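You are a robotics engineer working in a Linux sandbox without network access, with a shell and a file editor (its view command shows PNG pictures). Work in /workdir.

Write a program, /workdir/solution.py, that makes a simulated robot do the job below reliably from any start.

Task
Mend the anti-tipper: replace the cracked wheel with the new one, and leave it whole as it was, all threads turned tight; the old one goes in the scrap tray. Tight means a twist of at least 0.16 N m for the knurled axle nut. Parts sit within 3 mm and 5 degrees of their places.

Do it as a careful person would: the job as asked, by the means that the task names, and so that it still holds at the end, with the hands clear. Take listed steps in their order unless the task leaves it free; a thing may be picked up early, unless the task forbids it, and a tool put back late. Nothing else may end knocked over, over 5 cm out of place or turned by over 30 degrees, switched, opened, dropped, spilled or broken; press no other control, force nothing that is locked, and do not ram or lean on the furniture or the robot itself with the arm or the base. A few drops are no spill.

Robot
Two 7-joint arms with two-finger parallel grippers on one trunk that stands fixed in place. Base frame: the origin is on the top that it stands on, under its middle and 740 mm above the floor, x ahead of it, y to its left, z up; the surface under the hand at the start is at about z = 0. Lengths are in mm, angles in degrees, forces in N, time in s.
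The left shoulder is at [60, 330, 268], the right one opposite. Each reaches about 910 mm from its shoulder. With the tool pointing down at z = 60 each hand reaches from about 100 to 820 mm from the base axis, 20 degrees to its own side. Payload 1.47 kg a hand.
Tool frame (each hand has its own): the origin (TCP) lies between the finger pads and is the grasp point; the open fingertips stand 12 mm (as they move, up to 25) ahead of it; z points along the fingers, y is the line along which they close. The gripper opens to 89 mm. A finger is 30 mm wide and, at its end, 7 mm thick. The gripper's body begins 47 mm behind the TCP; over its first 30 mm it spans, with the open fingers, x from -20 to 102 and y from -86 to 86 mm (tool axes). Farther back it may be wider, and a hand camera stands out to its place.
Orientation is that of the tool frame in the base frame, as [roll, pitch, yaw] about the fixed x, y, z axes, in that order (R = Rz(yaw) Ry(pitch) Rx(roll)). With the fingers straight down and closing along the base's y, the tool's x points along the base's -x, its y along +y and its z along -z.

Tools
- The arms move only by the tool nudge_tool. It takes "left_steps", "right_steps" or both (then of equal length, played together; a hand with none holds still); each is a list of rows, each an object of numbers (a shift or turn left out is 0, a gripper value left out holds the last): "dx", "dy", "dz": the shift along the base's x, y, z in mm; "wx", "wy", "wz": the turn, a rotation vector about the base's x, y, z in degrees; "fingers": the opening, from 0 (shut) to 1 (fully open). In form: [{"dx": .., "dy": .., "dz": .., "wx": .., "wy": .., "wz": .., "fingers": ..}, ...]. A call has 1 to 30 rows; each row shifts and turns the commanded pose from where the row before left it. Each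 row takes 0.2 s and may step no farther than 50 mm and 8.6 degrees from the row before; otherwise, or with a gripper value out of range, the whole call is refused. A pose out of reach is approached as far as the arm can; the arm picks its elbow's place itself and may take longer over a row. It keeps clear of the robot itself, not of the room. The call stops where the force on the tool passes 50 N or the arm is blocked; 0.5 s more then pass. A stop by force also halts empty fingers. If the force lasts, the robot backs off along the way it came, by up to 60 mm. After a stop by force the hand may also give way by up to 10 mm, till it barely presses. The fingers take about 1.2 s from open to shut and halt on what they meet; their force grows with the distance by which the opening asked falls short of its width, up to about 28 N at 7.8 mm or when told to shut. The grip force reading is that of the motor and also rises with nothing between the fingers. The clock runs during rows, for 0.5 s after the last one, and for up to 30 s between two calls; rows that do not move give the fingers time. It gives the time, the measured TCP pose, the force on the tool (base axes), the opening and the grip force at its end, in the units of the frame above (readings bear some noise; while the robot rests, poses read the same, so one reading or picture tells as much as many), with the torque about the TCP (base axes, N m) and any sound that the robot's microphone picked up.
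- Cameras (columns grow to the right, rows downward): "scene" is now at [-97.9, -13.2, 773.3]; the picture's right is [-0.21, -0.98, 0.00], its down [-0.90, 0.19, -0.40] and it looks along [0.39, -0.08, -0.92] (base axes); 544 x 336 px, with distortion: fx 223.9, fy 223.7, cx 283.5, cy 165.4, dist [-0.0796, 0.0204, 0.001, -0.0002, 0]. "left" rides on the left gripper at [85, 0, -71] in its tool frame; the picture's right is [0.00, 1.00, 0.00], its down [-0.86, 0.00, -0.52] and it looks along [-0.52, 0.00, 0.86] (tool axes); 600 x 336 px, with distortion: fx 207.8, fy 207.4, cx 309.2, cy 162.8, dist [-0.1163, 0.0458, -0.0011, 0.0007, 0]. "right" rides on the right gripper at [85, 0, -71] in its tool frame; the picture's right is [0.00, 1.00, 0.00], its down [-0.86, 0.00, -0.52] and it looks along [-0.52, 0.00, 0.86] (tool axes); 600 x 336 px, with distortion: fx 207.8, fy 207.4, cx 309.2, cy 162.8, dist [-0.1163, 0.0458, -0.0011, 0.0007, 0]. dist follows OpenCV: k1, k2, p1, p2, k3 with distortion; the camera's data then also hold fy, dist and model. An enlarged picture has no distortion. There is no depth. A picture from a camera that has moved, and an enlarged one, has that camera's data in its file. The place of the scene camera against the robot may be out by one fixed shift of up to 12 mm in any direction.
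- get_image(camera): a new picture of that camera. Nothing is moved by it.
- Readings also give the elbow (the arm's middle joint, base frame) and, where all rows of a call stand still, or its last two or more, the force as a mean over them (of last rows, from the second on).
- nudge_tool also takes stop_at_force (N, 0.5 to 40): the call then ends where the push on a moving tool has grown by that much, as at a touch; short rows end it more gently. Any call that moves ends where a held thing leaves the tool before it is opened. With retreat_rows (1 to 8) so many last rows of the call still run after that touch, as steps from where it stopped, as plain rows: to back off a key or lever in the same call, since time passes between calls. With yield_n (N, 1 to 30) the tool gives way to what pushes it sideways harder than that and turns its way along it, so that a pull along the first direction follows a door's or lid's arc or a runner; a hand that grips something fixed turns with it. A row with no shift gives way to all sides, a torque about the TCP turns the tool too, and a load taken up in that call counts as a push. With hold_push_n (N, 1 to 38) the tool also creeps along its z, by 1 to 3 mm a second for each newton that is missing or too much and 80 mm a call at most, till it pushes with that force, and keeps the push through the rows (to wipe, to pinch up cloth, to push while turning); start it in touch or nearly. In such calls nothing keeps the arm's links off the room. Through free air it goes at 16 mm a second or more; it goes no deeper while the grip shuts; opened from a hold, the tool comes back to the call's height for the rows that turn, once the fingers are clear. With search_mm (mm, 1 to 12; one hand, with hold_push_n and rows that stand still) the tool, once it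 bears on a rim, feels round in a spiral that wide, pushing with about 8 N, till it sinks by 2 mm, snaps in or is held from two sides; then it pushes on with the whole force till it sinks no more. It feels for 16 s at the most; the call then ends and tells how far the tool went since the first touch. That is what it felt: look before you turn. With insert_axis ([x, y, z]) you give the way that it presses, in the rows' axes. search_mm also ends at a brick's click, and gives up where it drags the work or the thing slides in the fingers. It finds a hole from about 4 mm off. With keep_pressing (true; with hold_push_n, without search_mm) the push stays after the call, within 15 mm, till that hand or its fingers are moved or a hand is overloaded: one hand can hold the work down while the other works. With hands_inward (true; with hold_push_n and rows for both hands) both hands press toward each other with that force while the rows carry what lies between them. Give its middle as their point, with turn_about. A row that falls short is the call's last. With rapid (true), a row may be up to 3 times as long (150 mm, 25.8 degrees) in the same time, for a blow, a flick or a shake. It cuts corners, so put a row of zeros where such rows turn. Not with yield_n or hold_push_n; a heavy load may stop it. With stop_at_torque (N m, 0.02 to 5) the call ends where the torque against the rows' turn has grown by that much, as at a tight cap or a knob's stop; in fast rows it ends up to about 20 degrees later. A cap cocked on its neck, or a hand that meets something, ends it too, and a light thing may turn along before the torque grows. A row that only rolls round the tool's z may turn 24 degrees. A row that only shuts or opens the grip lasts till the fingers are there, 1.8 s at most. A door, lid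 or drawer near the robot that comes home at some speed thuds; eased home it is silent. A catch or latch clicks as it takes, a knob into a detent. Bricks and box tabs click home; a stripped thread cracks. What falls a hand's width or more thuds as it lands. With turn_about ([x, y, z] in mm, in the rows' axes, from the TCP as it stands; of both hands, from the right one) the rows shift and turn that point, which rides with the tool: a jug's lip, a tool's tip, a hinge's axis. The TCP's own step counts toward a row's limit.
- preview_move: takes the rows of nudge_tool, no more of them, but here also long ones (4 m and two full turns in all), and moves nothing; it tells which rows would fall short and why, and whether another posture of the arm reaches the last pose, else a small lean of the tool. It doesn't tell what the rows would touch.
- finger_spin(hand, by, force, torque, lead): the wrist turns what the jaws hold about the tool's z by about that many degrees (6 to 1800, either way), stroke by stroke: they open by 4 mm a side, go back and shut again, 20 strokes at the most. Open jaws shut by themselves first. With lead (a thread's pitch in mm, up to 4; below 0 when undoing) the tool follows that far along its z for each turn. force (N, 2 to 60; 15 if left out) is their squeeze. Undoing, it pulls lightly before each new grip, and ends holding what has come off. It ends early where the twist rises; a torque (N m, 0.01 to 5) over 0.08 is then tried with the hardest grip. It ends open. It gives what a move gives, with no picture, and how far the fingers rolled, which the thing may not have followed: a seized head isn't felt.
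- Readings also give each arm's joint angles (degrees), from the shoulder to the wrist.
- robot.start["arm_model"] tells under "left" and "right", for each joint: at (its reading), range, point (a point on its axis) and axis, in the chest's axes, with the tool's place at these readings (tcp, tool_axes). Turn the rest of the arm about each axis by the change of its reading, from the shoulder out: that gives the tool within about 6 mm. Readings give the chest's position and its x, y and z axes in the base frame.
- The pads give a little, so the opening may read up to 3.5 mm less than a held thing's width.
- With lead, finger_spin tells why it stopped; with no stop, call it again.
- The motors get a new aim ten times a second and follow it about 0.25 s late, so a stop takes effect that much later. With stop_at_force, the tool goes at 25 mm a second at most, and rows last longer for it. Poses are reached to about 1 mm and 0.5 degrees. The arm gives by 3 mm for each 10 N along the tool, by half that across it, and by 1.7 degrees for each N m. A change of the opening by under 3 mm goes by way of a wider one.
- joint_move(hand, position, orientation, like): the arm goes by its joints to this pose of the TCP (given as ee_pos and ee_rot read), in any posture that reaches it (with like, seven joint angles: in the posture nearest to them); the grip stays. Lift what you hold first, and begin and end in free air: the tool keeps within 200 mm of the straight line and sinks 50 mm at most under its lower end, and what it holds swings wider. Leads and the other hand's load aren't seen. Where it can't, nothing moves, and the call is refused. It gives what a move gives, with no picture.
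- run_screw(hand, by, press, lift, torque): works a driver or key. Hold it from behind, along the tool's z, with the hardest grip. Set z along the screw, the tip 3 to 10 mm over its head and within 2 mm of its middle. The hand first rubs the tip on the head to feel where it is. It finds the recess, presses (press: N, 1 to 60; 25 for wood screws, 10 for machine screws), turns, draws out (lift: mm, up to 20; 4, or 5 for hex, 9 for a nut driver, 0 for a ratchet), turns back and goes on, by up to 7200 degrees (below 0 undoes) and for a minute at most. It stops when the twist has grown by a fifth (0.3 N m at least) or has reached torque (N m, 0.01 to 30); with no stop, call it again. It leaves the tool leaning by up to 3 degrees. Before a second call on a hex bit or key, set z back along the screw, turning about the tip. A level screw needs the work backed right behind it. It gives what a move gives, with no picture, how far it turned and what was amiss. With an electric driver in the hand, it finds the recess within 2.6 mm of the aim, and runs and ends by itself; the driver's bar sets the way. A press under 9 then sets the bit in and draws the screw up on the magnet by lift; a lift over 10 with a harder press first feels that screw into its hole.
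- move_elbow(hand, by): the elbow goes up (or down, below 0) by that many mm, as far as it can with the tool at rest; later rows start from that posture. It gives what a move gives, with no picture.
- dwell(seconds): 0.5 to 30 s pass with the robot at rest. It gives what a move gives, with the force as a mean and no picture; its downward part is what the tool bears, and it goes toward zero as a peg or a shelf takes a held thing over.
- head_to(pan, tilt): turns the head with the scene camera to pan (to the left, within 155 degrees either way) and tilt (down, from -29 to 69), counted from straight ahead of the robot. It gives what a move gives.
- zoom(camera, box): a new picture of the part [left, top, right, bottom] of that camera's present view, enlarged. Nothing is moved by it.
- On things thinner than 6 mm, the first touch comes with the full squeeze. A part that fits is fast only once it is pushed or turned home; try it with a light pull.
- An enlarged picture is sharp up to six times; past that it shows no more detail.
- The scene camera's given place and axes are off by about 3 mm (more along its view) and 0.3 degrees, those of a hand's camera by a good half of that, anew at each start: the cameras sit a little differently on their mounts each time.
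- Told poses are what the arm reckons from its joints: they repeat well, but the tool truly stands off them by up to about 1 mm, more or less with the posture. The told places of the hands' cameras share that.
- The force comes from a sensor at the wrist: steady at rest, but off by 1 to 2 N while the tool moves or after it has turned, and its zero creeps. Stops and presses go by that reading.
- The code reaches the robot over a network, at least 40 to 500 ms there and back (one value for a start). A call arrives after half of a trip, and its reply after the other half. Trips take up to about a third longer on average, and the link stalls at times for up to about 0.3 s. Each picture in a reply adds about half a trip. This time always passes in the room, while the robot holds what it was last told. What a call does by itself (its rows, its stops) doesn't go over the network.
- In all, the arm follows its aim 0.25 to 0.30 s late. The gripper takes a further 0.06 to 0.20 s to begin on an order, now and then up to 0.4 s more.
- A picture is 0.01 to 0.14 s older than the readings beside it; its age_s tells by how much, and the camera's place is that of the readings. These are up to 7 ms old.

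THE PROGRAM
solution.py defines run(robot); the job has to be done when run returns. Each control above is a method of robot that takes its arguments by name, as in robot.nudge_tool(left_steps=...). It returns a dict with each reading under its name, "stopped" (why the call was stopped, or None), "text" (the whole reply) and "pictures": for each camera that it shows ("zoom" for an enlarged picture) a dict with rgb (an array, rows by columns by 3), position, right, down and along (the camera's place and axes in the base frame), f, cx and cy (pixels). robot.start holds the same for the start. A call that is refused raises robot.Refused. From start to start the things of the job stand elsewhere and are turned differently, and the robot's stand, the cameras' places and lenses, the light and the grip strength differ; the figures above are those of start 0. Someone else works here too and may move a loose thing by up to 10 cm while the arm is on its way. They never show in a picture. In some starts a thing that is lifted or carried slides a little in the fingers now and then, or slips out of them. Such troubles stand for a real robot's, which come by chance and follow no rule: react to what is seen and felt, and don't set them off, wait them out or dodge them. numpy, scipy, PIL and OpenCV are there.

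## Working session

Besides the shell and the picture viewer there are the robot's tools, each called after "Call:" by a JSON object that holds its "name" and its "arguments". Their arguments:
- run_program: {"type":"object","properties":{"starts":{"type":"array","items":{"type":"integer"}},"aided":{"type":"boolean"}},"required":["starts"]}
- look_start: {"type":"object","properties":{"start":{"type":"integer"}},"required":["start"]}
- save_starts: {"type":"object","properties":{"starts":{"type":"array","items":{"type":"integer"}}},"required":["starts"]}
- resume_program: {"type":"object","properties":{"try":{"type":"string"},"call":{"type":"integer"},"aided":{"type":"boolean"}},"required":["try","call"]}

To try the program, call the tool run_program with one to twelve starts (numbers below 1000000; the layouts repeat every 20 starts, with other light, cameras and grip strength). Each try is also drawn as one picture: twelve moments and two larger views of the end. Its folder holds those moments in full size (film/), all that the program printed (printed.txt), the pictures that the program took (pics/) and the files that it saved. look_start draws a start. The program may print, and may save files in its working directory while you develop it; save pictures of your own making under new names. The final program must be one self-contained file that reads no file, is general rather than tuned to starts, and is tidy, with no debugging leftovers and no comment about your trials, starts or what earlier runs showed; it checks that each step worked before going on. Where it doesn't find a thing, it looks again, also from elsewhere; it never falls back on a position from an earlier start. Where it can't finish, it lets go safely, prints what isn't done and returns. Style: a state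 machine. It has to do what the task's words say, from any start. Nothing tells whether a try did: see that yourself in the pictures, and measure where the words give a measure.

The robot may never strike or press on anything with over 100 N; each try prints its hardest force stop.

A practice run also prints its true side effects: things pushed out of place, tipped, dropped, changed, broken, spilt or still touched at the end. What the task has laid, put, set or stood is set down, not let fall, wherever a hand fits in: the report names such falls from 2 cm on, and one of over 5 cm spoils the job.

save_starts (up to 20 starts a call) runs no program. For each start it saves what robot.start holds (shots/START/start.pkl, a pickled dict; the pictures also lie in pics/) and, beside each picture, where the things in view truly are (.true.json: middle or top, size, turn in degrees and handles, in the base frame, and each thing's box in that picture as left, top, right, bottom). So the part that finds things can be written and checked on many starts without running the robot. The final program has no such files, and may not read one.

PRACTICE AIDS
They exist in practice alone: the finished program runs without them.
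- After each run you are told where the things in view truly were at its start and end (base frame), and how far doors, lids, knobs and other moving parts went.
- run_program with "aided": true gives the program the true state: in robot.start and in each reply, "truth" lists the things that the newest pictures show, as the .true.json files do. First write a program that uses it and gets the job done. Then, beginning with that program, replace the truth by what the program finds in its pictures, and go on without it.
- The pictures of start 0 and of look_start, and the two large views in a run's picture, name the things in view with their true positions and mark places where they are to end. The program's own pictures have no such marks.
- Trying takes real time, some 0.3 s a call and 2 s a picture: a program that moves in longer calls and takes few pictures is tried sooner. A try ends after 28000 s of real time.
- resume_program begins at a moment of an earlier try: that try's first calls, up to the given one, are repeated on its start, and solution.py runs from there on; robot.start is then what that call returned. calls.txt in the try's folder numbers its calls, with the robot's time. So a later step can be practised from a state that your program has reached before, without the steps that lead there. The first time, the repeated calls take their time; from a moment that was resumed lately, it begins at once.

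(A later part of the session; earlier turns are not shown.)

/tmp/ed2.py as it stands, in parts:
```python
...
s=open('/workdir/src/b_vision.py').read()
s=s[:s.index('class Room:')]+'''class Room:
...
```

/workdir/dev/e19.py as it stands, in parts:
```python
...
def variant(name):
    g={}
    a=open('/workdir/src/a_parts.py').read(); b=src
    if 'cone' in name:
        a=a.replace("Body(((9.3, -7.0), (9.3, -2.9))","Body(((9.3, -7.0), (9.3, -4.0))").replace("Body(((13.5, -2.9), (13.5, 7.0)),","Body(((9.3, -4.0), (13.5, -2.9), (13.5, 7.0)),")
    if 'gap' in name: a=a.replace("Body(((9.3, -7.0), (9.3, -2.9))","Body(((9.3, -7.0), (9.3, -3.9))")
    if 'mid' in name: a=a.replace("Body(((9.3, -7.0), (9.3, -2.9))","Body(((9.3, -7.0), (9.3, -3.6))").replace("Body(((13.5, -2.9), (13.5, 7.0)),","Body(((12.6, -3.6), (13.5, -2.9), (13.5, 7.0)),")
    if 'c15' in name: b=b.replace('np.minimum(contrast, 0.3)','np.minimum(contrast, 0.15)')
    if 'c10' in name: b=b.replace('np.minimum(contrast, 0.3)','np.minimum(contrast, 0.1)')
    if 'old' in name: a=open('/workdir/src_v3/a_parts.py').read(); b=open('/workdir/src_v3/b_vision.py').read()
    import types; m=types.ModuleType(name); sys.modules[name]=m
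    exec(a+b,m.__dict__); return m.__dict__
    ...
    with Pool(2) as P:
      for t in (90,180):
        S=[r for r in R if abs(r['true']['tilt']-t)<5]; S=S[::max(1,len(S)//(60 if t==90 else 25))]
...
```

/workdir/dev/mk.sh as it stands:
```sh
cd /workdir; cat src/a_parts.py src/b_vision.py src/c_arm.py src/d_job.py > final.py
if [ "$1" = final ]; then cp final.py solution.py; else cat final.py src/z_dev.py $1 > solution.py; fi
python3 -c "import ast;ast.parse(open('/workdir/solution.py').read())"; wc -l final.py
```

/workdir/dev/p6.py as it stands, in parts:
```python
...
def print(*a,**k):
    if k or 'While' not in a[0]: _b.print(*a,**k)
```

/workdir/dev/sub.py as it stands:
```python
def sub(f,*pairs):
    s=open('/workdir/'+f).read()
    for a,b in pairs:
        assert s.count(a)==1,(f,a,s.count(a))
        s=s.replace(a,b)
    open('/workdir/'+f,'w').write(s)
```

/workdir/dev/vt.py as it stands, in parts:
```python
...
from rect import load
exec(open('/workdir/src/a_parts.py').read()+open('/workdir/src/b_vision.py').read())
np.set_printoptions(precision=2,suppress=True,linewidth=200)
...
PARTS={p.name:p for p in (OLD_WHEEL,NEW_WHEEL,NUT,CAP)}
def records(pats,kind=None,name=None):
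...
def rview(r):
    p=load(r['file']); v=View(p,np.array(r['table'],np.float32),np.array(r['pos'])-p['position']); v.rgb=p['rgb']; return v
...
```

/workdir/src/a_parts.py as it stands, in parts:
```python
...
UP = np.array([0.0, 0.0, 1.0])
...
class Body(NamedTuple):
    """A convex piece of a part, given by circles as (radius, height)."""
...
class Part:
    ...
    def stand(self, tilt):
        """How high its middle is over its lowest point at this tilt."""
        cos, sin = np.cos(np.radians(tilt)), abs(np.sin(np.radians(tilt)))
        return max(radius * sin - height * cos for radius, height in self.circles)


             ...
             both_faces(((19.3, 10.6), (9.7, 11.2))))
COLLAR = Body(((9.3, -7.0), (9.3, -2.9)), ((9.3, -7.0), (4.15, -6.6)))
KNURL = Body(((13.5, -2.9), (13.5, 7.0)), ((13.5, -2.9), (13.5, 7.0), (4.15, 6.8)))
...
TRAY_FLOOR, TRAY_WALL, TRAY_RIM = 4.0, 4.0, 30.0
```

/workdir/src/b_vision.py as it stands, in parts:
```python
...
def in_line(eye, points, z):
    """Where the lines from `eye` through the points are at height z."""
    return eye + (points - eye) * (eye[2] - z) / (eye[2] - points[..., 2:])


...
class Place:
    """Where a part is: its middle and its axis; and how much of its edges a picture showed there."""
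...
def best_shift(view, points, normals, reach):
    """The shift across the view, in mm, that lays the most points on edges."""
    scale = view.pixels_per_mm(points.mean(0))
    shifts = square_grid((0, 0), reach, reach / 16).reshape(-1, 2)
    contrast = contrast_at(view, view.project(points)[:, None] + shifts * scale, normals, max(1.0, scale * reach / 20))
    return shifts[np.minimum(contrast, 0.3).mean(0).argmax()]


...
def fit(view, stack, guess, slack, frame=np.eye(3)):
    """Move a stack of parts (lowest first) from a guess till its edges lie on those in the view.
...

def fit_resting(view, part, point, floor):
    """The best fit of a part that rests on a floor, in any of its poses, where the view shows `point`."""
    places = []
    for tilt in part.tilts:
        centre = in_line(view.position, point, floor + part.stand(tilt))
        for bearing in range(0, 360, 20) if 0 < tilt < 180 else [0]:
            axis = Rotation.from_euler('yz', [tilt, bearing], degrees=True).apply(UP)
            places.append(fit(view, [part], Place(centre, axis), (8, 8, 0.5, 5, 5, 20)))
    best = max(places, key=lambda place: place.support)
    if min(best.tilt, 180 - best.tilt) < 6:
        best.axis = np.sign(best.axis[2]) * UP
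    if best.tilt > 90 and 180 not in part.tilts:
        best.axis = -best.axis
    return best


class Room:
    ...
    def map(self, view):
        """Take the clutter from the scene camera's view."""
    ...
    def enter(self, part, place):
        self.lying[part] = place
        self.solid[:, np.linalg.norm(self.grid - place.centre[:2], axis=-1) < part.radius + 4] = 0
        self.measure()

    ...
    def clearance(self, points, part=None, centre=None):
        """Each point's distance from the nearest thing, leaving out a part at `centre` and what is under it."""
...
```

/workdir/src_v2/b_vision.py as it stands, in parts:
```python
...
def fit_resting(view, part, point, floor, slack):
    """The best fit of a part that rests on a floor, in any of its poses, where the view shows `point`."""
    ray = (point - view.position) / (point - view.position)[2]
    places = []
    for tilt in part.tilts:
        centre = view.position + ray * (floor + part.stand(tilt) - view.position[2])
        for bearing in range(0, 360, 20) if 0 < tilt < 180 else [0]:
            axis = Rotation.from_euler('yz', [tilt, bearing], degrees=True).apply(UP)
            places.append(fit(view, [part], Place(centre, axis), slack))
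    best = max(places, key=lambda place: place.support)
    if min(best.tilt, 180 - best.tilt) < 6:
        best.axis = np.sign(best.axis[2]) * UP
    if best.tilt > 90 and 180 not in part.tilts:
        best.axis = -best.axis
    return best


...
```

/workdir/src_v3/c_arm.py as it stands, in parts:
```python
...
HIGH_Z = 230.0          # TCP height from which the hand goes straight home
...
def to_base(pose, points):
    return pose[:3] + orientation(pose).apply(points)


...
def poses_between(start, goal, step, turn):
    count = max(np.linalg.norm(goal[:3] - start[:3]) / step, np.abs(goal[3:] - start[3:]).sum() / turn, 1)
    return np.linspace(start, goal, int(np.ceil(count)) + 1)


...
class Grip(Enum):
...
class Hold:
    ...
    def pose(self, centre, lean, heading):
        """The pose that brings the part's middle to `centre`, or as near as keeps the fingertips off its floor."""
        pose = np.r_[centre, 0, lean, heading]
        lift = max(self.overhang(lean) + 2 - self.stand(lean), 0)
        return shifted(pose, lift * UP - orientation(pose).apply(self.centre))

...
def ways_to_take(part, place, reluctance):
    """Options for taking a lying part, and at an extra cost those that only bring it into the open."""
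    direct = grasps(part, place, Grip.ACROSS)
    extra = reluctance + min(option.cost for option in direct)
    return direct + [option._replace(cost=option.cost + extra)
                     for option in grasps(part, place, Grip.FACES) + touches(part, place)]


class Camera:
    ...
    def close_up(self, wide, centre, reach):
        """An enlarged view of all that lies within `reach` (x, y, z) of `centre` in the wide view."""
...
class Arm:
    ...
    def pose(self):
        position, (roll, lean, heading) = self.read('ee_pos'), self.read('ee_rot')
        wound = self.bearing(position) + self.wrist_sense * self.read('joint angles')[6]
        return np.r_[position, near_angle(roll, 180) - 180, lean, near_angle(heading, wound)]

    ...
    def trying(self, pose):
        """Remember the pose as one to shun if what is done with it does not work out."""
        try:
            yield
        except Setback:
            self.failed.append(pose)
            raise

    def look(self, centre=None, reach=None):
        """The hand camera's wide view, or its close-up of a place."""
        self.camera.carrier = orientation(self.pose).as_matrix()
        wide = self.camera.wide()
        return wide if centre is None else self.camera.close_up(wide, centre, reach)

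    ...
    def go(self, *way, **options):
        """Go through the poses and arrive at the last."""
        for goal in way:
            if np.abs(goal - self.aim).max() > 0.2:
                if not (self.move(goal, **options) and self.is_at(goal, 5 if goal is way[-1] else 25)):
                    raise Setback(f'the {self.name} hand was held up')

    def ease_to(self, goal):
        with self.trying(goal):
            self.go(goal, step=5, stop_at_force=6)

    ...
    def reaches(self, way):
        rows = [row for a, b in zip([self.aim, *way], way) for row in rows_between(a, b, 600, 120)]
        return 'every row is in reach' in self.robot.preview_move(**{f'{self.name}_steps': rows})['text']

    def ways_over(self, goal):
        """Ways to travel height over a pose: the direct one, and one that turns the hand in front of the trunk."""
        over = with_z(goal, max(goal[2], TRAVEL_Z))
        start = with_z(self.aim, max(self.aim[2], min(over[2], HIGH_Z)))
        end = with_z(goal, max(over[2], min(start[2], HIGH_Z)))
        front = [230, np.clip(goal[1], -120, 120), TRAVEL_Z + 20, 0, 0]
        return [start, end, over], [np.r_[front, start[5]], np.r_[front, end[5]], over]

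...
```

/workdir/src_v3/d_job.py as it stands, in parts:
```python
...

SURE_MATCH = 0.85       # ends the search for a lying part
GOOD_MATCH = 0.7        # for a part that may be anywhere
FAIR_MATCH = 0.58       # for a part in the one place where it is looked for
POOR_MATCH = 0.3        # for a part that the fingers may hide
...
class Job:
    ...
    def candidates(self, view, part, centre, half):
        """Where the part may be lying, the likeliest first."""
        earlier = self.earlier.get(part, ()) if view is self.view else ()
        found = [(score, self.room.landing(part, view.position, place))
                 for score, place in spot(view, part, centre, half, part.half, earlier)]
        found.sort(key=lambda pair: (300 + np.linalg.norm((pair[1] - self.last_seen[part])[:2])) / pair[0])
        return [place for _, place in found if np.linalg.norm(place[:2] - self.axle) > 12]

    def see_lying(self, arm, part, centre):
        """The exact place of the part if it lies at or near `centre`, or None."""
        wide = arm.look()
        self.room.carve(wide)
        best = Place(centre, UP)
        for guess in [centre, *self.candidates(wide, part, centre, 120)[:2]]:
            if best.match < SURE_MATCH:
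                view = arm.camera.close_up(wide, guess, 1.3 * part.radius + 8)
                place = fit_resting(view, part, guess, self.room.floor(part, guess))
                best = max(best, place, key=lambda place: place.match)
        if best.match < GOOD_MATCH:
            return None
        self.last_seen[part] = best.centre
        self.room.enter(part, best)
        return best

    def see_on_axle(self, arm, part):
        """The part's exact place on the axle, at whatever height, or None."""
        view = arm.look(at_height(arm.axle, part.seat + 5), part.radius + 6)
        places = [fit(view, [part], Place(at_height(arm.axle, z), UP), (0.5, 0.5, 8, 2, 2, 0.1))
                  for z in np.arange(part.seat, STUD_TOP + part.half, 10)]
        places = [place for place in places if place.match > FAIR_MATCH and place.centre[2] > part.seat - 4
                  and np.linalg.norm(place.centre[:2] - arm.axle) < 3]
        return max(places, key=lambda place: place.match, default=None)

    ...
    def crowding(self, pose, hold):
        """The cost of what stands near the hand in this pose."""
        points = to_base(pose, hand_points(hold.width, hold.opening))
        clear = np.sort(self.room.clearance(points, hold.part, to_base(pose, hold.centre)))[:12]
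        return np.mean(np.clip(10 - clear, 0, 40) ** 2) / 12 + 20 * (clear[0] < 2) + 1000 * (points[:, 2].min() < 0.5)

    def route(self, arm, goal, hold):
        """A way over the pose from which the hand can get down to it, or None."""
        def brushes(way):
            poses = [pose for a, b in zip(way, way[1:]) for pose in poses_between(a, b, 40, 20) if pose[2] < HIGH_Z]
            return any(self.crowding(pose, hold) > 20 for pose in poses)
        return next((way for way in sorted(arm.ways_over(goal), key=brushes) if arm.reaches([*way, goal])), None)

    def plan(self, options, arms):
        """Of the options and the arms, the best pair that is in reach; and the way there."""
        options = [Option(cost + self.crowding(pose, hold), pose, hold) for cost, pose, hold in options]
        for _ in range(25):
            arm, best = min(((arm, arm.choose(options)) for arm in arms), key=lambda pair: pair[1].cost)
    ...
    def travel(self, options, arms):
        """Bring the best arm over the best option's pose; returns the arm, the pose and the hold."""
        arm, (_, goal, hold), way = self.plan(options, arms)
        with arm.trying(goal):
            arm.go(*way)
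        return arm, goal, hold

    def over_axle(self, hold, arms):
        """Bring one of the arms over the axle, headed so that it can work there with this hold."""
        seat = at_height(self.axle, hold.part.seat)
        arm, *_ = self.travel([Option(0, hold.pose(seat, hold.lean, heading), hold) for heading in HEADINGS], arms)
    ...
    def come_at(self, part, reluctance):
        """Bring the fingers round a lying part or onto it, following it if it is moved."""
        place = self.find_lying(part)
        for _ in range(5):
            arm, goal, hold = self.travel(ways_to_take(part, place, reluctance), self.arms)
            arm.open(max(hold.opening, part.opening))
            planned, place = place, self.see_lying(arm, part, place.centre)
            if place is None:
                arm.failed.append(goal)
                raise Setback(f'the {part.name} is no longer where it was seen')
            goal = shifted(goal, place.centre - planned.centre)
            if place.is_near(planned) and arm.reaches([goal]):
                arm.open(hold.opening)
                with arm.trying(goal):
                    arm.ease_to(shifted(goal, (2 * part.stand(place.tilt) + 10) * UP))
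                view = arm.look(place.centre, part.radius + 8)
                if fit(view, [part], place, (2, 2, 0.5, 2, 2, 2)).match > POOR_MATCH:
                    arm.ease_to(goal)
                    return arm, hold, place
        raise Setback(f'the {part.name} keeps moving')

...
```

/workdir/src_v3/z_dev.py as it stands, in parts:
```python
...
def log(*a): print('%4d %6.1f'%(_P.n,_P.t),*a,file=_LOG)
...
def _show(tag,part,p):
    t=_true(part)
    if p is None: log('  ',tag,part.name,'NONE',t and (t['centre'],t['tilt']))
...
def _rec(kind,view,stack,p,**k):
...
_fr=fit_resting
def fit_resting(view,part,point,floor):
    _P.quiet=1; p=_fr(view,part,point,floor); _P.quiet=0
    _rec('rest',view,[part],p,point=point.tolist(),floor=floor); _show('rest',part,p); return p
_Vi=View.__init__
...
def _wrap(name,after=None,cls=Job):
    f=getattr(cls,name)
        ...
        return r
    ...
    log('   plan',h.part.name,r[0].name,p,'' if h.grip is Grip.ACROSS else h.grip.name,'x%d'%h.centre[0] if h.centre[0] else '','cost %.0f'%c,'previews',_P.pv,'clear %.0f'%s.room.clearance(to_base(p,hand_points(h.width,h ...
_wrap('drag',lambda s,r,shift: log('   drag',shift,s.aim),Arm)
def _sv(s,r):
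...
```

```bash
cd /workdir && python3 - <<'E'
import sys; sys.path.insert(0,'dev')
from sub import sub
sub('src/a_parts.py',("Body(((9.3, -7.0), (9.3, -2.9))","Body(((9.3, -7.0), (9.3, -3.9))"))
sub('src/b_vision.py',('np.minimum(contrast, 0.3)','np.minimum(contrast, 0.15)'),
('''def fit_resting(view, part, point, floor):
    """The best fit of a part that rests on a floor, in any of its poses, where the view shows `point`."""
    places = []
    for tilt in part.tilts:
        centre = in_line(view.position, point, floor + part.stand(tilt))
''','''def fit_resting(view, part, point, floor, propped=False):
    """The best fit of a part where the view shows `point`: at rest on a floor, or propped on something there."""
    tilts, slack = part.tilts, (8, 8, 0.5, 5, 5, 20)
    if propped:
        tilts, slack, floor = range(0, max(tilts) + 1, 30), (8, 8, 10, 15, 15, 20), floor + part.half
    places = []
    for tilt in tilts:
        centre = in_line(view.position, point, floor + part.stand(tilt))
'''),
("Place(centre, axis), (8, 8, 0.5, 5, 5, 20)))","Place(centre, axis), slack))"))
sub('src/d_job.py',
("SURE_MATCH = 0.85       # ends the search for a lying part\nGOOD_MATCH = 0.7        # for a part that may be anywhere",
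 "SURE_MATCH = 0.8        # for a part that may be anywhere and in any pose\nGOOD_MATCH = 0.7        # for a part that may be anywhere on the table"),
('''        best = Place(centre, UP)
        for guess in [centre, *self.candidates(wide, part, centre, 120)[:2]]:
            if best.match < SURE_MATCH:
                view = arm.camera.close_up(wide, guess, 1.3 * part.radius + 8)
                place = fit_resting(view, part, guess, self.room.floor(part, guess))
                best = max(best, place, key=lambda place: place.match)
        if best.match < GOOD_MATCH:
            return None
        self.last_seen[part] = best.centre
        self.room.enter(part, best)
        return best
''','''        guesses = [centre, *self.candidates(wide, part, centre, 120)[:2]]
        for propped, enough in ((False, GOOD_MATCH), (True, SURE_MATCH)):
            best = Place(centre, UP)
            for guess in guesses:
                if best.match < SURE_MATCH:
                    view = arm.camera.close_up(wide, guess, 1.3 * part.radius + 8)
                    place = fit_resting(view, part, guess, self.room.floor(part, guess), propped)
                    best = max(best, place, key=lambda place: place.match)
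            if best.match >= enough:
                self.last_seen[part] = best.centre
                self.room.enter(part, best)
                return best
        return None
'''),
('''        clear = np.sort(self.room.clearance(points, hold.part, to_base(pose, hold.centre)))[:12]
        return np.mean(np.clip(10 - clear, 0, 40) ** 2) / 12 + 20 * (clear[0] < 2) + 1000 * (points[:, 2].min() < 0.5)

    def route(self, arm, goal, hold):
        """A way over the pose from which the hand can get down to it, or None."""
        def brushes(way):
            poses = [pose for a, b in zip(way, way[1:]) for pose in poses_between(a, b, 40, 20) if pose[2] < HIGH_Z]
            return any(self.crowding(pose, hold) > 20 for pose in poses)
        return next((way for way in sorted(arm.ways_over(goal), key=brushes) if arm.reaches([*way, goal])), None)
''','''        clear = np.sort(self.room.clearance(points, hold.part, to_base(pose, hold.centre)))
        return (np.mean(np.clip(10 - clear[:12], 0, 40) ** 2) / 12 + 20 * (clear[0] < 2) + np.sum(clear < 0) / 4
                + 1000 * (points[:, 2].min() < 0.5))

    def brushes(self, way, hold):
        """Whether the hand may touch something on this way."""
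        poses = [pose for a, b in zip(way, way[1:]) for pose in poses_between(a, b, 40, 20) if pose[2] < HIGH_Z]
        return any(self.crowding(pose, hold) > 20 for pose in poses)

    def route(self, arm, goal, hold):
        """A way over the pose from which the hand can get down to it, or None."""
        ways = sorted(arm.ways_over(goal), key=lambda way: self.brushes(way, hold))
        return next((way for way in ways if arm.reaches([*way, goal])), None)
'''),
('''        with arm.trying(goal):
            arm.go(*way)
        return arm, goal, hold
''','''        with arm.trying(goal):
            if self.brushes(way, hold):
                arm.go(*way, step=5, stop_at_force=10)
            else:
                arm.go(*way)
        return arm, goal, hold
'''),
('''            arm, goal, hold = self.travel(ways_to_take(part, place, reluctance), self.arms)
''','''            flat_in_tray = place.tilt == 0 and self.room.floor(part, place.centre) == TRAY_FLOOR
            arm, goal, hold = self.travel(ways_to_take(part, place, reluctance + 30 * flat_in_tray), self.arms)
'''),
('''                view = arm.look(place.centre, part.radius + 8)
                if fit(view, [part], place, (2, 2, 0.5, 2, 2, 2)).match > POOR_MATCH:
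                    arm.ease_to(goal)
                    return arm, hold, place
        raise''','''                if hold.grip is Grip.TOP or self.still_lies(arm, part, place):
                    arm.ease_to(goal)
                    return arm, hold, place
        arm.failed.append(goal)
        raise'''),
('''    def see_on_axle(self, arm, part):''','''    def still_lies(self, arm, part, place):
        view = arm.look(place.centre, part.radius + 8)
        return fit(view, [part], place, (2, 2, 0.5, 2, 2, 2)).match > POOR_MATCH

    def see_on_axle(self, arm, part):'''))
sub('src/z_dev.py',('''def fit_resting(view,part,point,floor):
    _P.quiet=1; p=_fr(view,part,point,floor); _P.quiet=0
    _rec('rest',view,[part],p,point=point.tolist(),floor=floor); _show('rest',part,p); return p''','''def fit_resting(view,part,point,floor,propped=False):
    _P.quiet=1; p=_fr(view,part,point,floor,propped); _P.quiet=0
    _rec('prop' if propped else 'rest',view,[part],p,point=point.tolist(),floor=floor); _show('prop' if propped else 'rest',part,p); return p'''),
("_wrap('drag',","_wrap('go',lambda s,r,*a: None,Arm); _go=Arm.go\ndef _g(s,*way,**o):\n    if o.get('stop_at_force')==10: log('   GUARDED',s.name,way[-1])\n    return _go(s,*way,**o)\nArm.go=_g\n_wrap('drag',"))
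E
cat > dev/e20.py <<'E'
import sys; sys.path.insert(0,'/workdir/dev')
from vt import *
from multiprocessing import Pool
def one(r):
    v=rview(r)
    if r['kind']=='rest': p=fit_resting(v,PARTS[r['stack'][0]],np.array(r['point']),r['floor'])
    else: p=fit(v,[PARTS[n] for n in r['stack']],Place(np.array(r['guess']),np.array(r['gaxis'])),r['slack'],np.array(r['frame']))
    return [r['match'],p.match,*(p.centre-r['centre'])]
if __name__=='__main__':
    best={}
    for r in records('034_* 031_*'):
        if r['match']>max(0.7 if r['kind']=='rest' else 0.58,best.get(r['file'],{'match':0})['match']): best[r['file']]=r
    R=[r for i,r in enumerate(best.values()) if r['kind']!='rest' or (i%3==0 and r['stack']!=['axle nut'])]
    print(len(R)); out={}
    with Pool(2) as P:
        for r,a in zip(R,P.map(one,R)): out.setdefault((tuple(r['stack']),tuple(r.get('slack',()))),[]).append(a)
    for k,a in sorted(out.items()):
        a=np.array(a); print(k,len(a),' old',np.percentile(a[:,0],[0,5,50]),'new',np.percentile(a[:,1],[0,5,50]),'max shift',np.abs(a[:,2:]).max(0))
E
time OMP_NUM_THREADS=1 python3 dev/e20.py
```

```text
705
(('axle cap',), ()) 29  old [0.7  0.72 0.94] new [0.71 0.73 0.94] max shift [3.73 3.21 0.8 ]
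(('axle cap',), (0.5, 0.5, 8, 2, 2, 0.1)) 52  old [0.7  0.78 0.97] new [0.42 0.74 0.97] max shift [0.22 0.11 9.3 ]
(('axle cap',), (2, 2, 0.5, 2, 2, 2)) 26  old [0.62 0.65 0.93] new [0.62 0.69 0.93] max shift [0.02 0.01 0.01]
(('axle cap',), (5, 0.5, 3, 2, 10, 2)) 20  old [0.84 0.85 0.97] new [0.84 0.85 0.97] max shift [0.02 0.02 0.03]
(('axle nut',), (0.5, 0.5, 8, 2, 2, 0.1)) 239  old [0.75 0.82 0.9 ] new [0.29 0.81 0.9 ] max shift [0.14 0.24 9.43]
(('axle nut',), (2, 2, 0.5, 2, 2, 2)) 41  old [0.66 0.71 0.91] new [0.64 0.69 0.92] max shift [1.66 0.39 0.08]
(('axle nut',), (5, 0.5, 3, 2, 10, 2)) 21  old [0.78 0.79 0.89] new [0.77 0.79 0.89] max shift [0.02 0.05 0.08]
(('cracked wheel',), ()) 8  old [0.71 0.71 0.92] new [0.6  0.64 0.92] max shift [1.49 1.98 6.13]
(('cracked wheel',), (0.5, 0.5, 8, 2, 2, 0.1)) 32  old [0.83 0.86 0.9 ] new [0.83 0.86 0.9 ] max shift [0.01 0.01 0.02]
(('cracked wheel',), (2, 2, 0.5, 2, 2, 2)) 11  old [0.89 0.9  0.93] new [0.89 0.9  0.93] max shift [0.01 0.01 0.01]
(('cracked wheel', 'axle nut', 'axle cap'), (8, 8, 4, 0.3, 0.3, 0.1)) 96  old [0.81 0.83 0.88] new [0.81 0.83 0.88] max shift [0.01 0.05 0.06]
(('new wheel',), ()) 39  old [0.72 0.77 0.88] new [0.72 0.77 0.88] max shift [0.02 0.01 0.02]
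(('new wheel',), (0.5, 0.5, 8, 2, 2, 0.1)) 23  old [0.79 0.79 0.9 ] new [0.79 0.8  0.91] max shift [0.01 0.01 0.01]
(('new wheel',), (2, 2, 0.5, 2, 2, 2)) 25  old [0.77 0.79 0.89] new [0.77 0.79 0.89] max shift [0.01 0.01 0.01]
(('new wheel',), (5, 0.5, 3, 2, 10, 2)) 23  old [0.75 0.81 0.93] new [0.75 0.81 0.92] max shift [0.01 0.01 0.01]
(('new wheel', 'axle nut', 'axle cap'), (1, 1, 3, 2, 2, 0.1)) 20  old [0.85 0.85 0.88] new [0.86 0.86 0.88] max shift [0.02 0.01 0.05]
real	2m47.467s
user	5m6.537s
sys	0m19.384s
```

```bash
cd /workdir && cat > dev/e21.py <<'E'
import sys; sys.path.insert(0,'/workdir/dev')
from vt import *
from multiprocessing import Pool
def one(rs):
    v=rview(rs[0]); P=[fit(v,[PARTS[n] for n in r['stack']],Place(np.array(r['guess']),np.array(r['gaxis'])),r['slack'],np.array(r['frame'])) for r in rs]
    o=max(rs,key=lambda r:r['match']); p=max(P,key=lambda p:p.match)
    return rs[0]['file'][-30:],rs[0]['stack'][0],o['match'],p.match,o['centre'][2],p.centre[2],o['true'] and o['true']['centre']
if __name__=='__main__':
    G={}
    for r in records('034_* 031_*','fit'):
        if r['slack'][0]==0.5: G.setdefault(r['file'],[]).append(r)
    with Pool(2) as P: A=P.map(one,list(G.values()))
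    print(len(A))
    for a in A:
        if (a[2]>0.58)!=(a[3]>0.58) or (a[2]>0.58 and (abs(a[4]-a[5])>1 or a[3]<a[2]-0.08)): print(a)
    neg=[a[3] for a in A if a[2]<0.58]; print(len(neg),np.percentile(neg,[50,95,100]))
E
time OMP_NUM_THREADS=1 python3 dev/e21.py
```

```text
534
('/034_start33/pics/068_zoom.png', 'axle cap', 0.7962962962962963, np.float64(0.6018518518518519), 89.89817151681426, np.float64(80.59451718913606), [250.0, -100.0, 91.0])
('/034_start38/pics/632_zoom.png', 'axle cap', 0.7570093457943925, np.float64(0.42201834862385323), 89.52526311214625, np.float64(84.05378778586503), [250.0, -50.0, 91.0])
188 [0.25 0.49 0.53]
real	1m5.013s
user	2m0.023s
sys	0m7.684s
```

```bash
cd /workdir && python3 - <<'E'
import sys; sys.path.insert(0,'dev')
from sub import sub
sub('src/b_vision.py',('np.minimum(contrast, 0.15)','np.tanh(contrast / 0.15)'))
sub('dev/e19.py',("for t in (90,180)","for t in (90,)"))
E
OMP_NUM_THREADS=1 python3 dev/e21.py; OMP_NUM_THREADS=1 python3 dev/e19.py now
```

```text
534
188 [0.25 0.49 0.52]
tilt 90 92
  now        match [0.59 0.66 0.72 0.78] err [1.55 2.61 5.26] badtilt 0 flip 0
```

```bash
cd /workdir && sh dev/mk.sh && time python3 dev/dry.py 2>&1 | tail -15
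```

```text
1390 final.py
undefined: set()
While trying to tighten the nut: the nut took only 0.00 N m.
While trying to tighten the nut: the nut took only 0.00 N m.
The nut is tight: 0.30 N m.
The anti-tipper is mended.
Wed Dec 23 15:28:04 2026    /tmp/prof

         12594218 function calls (12585773 primitive calls) in 55.411 seconds

real	0m56.085s
user	0m54.185s
sys	0m2.943s
```

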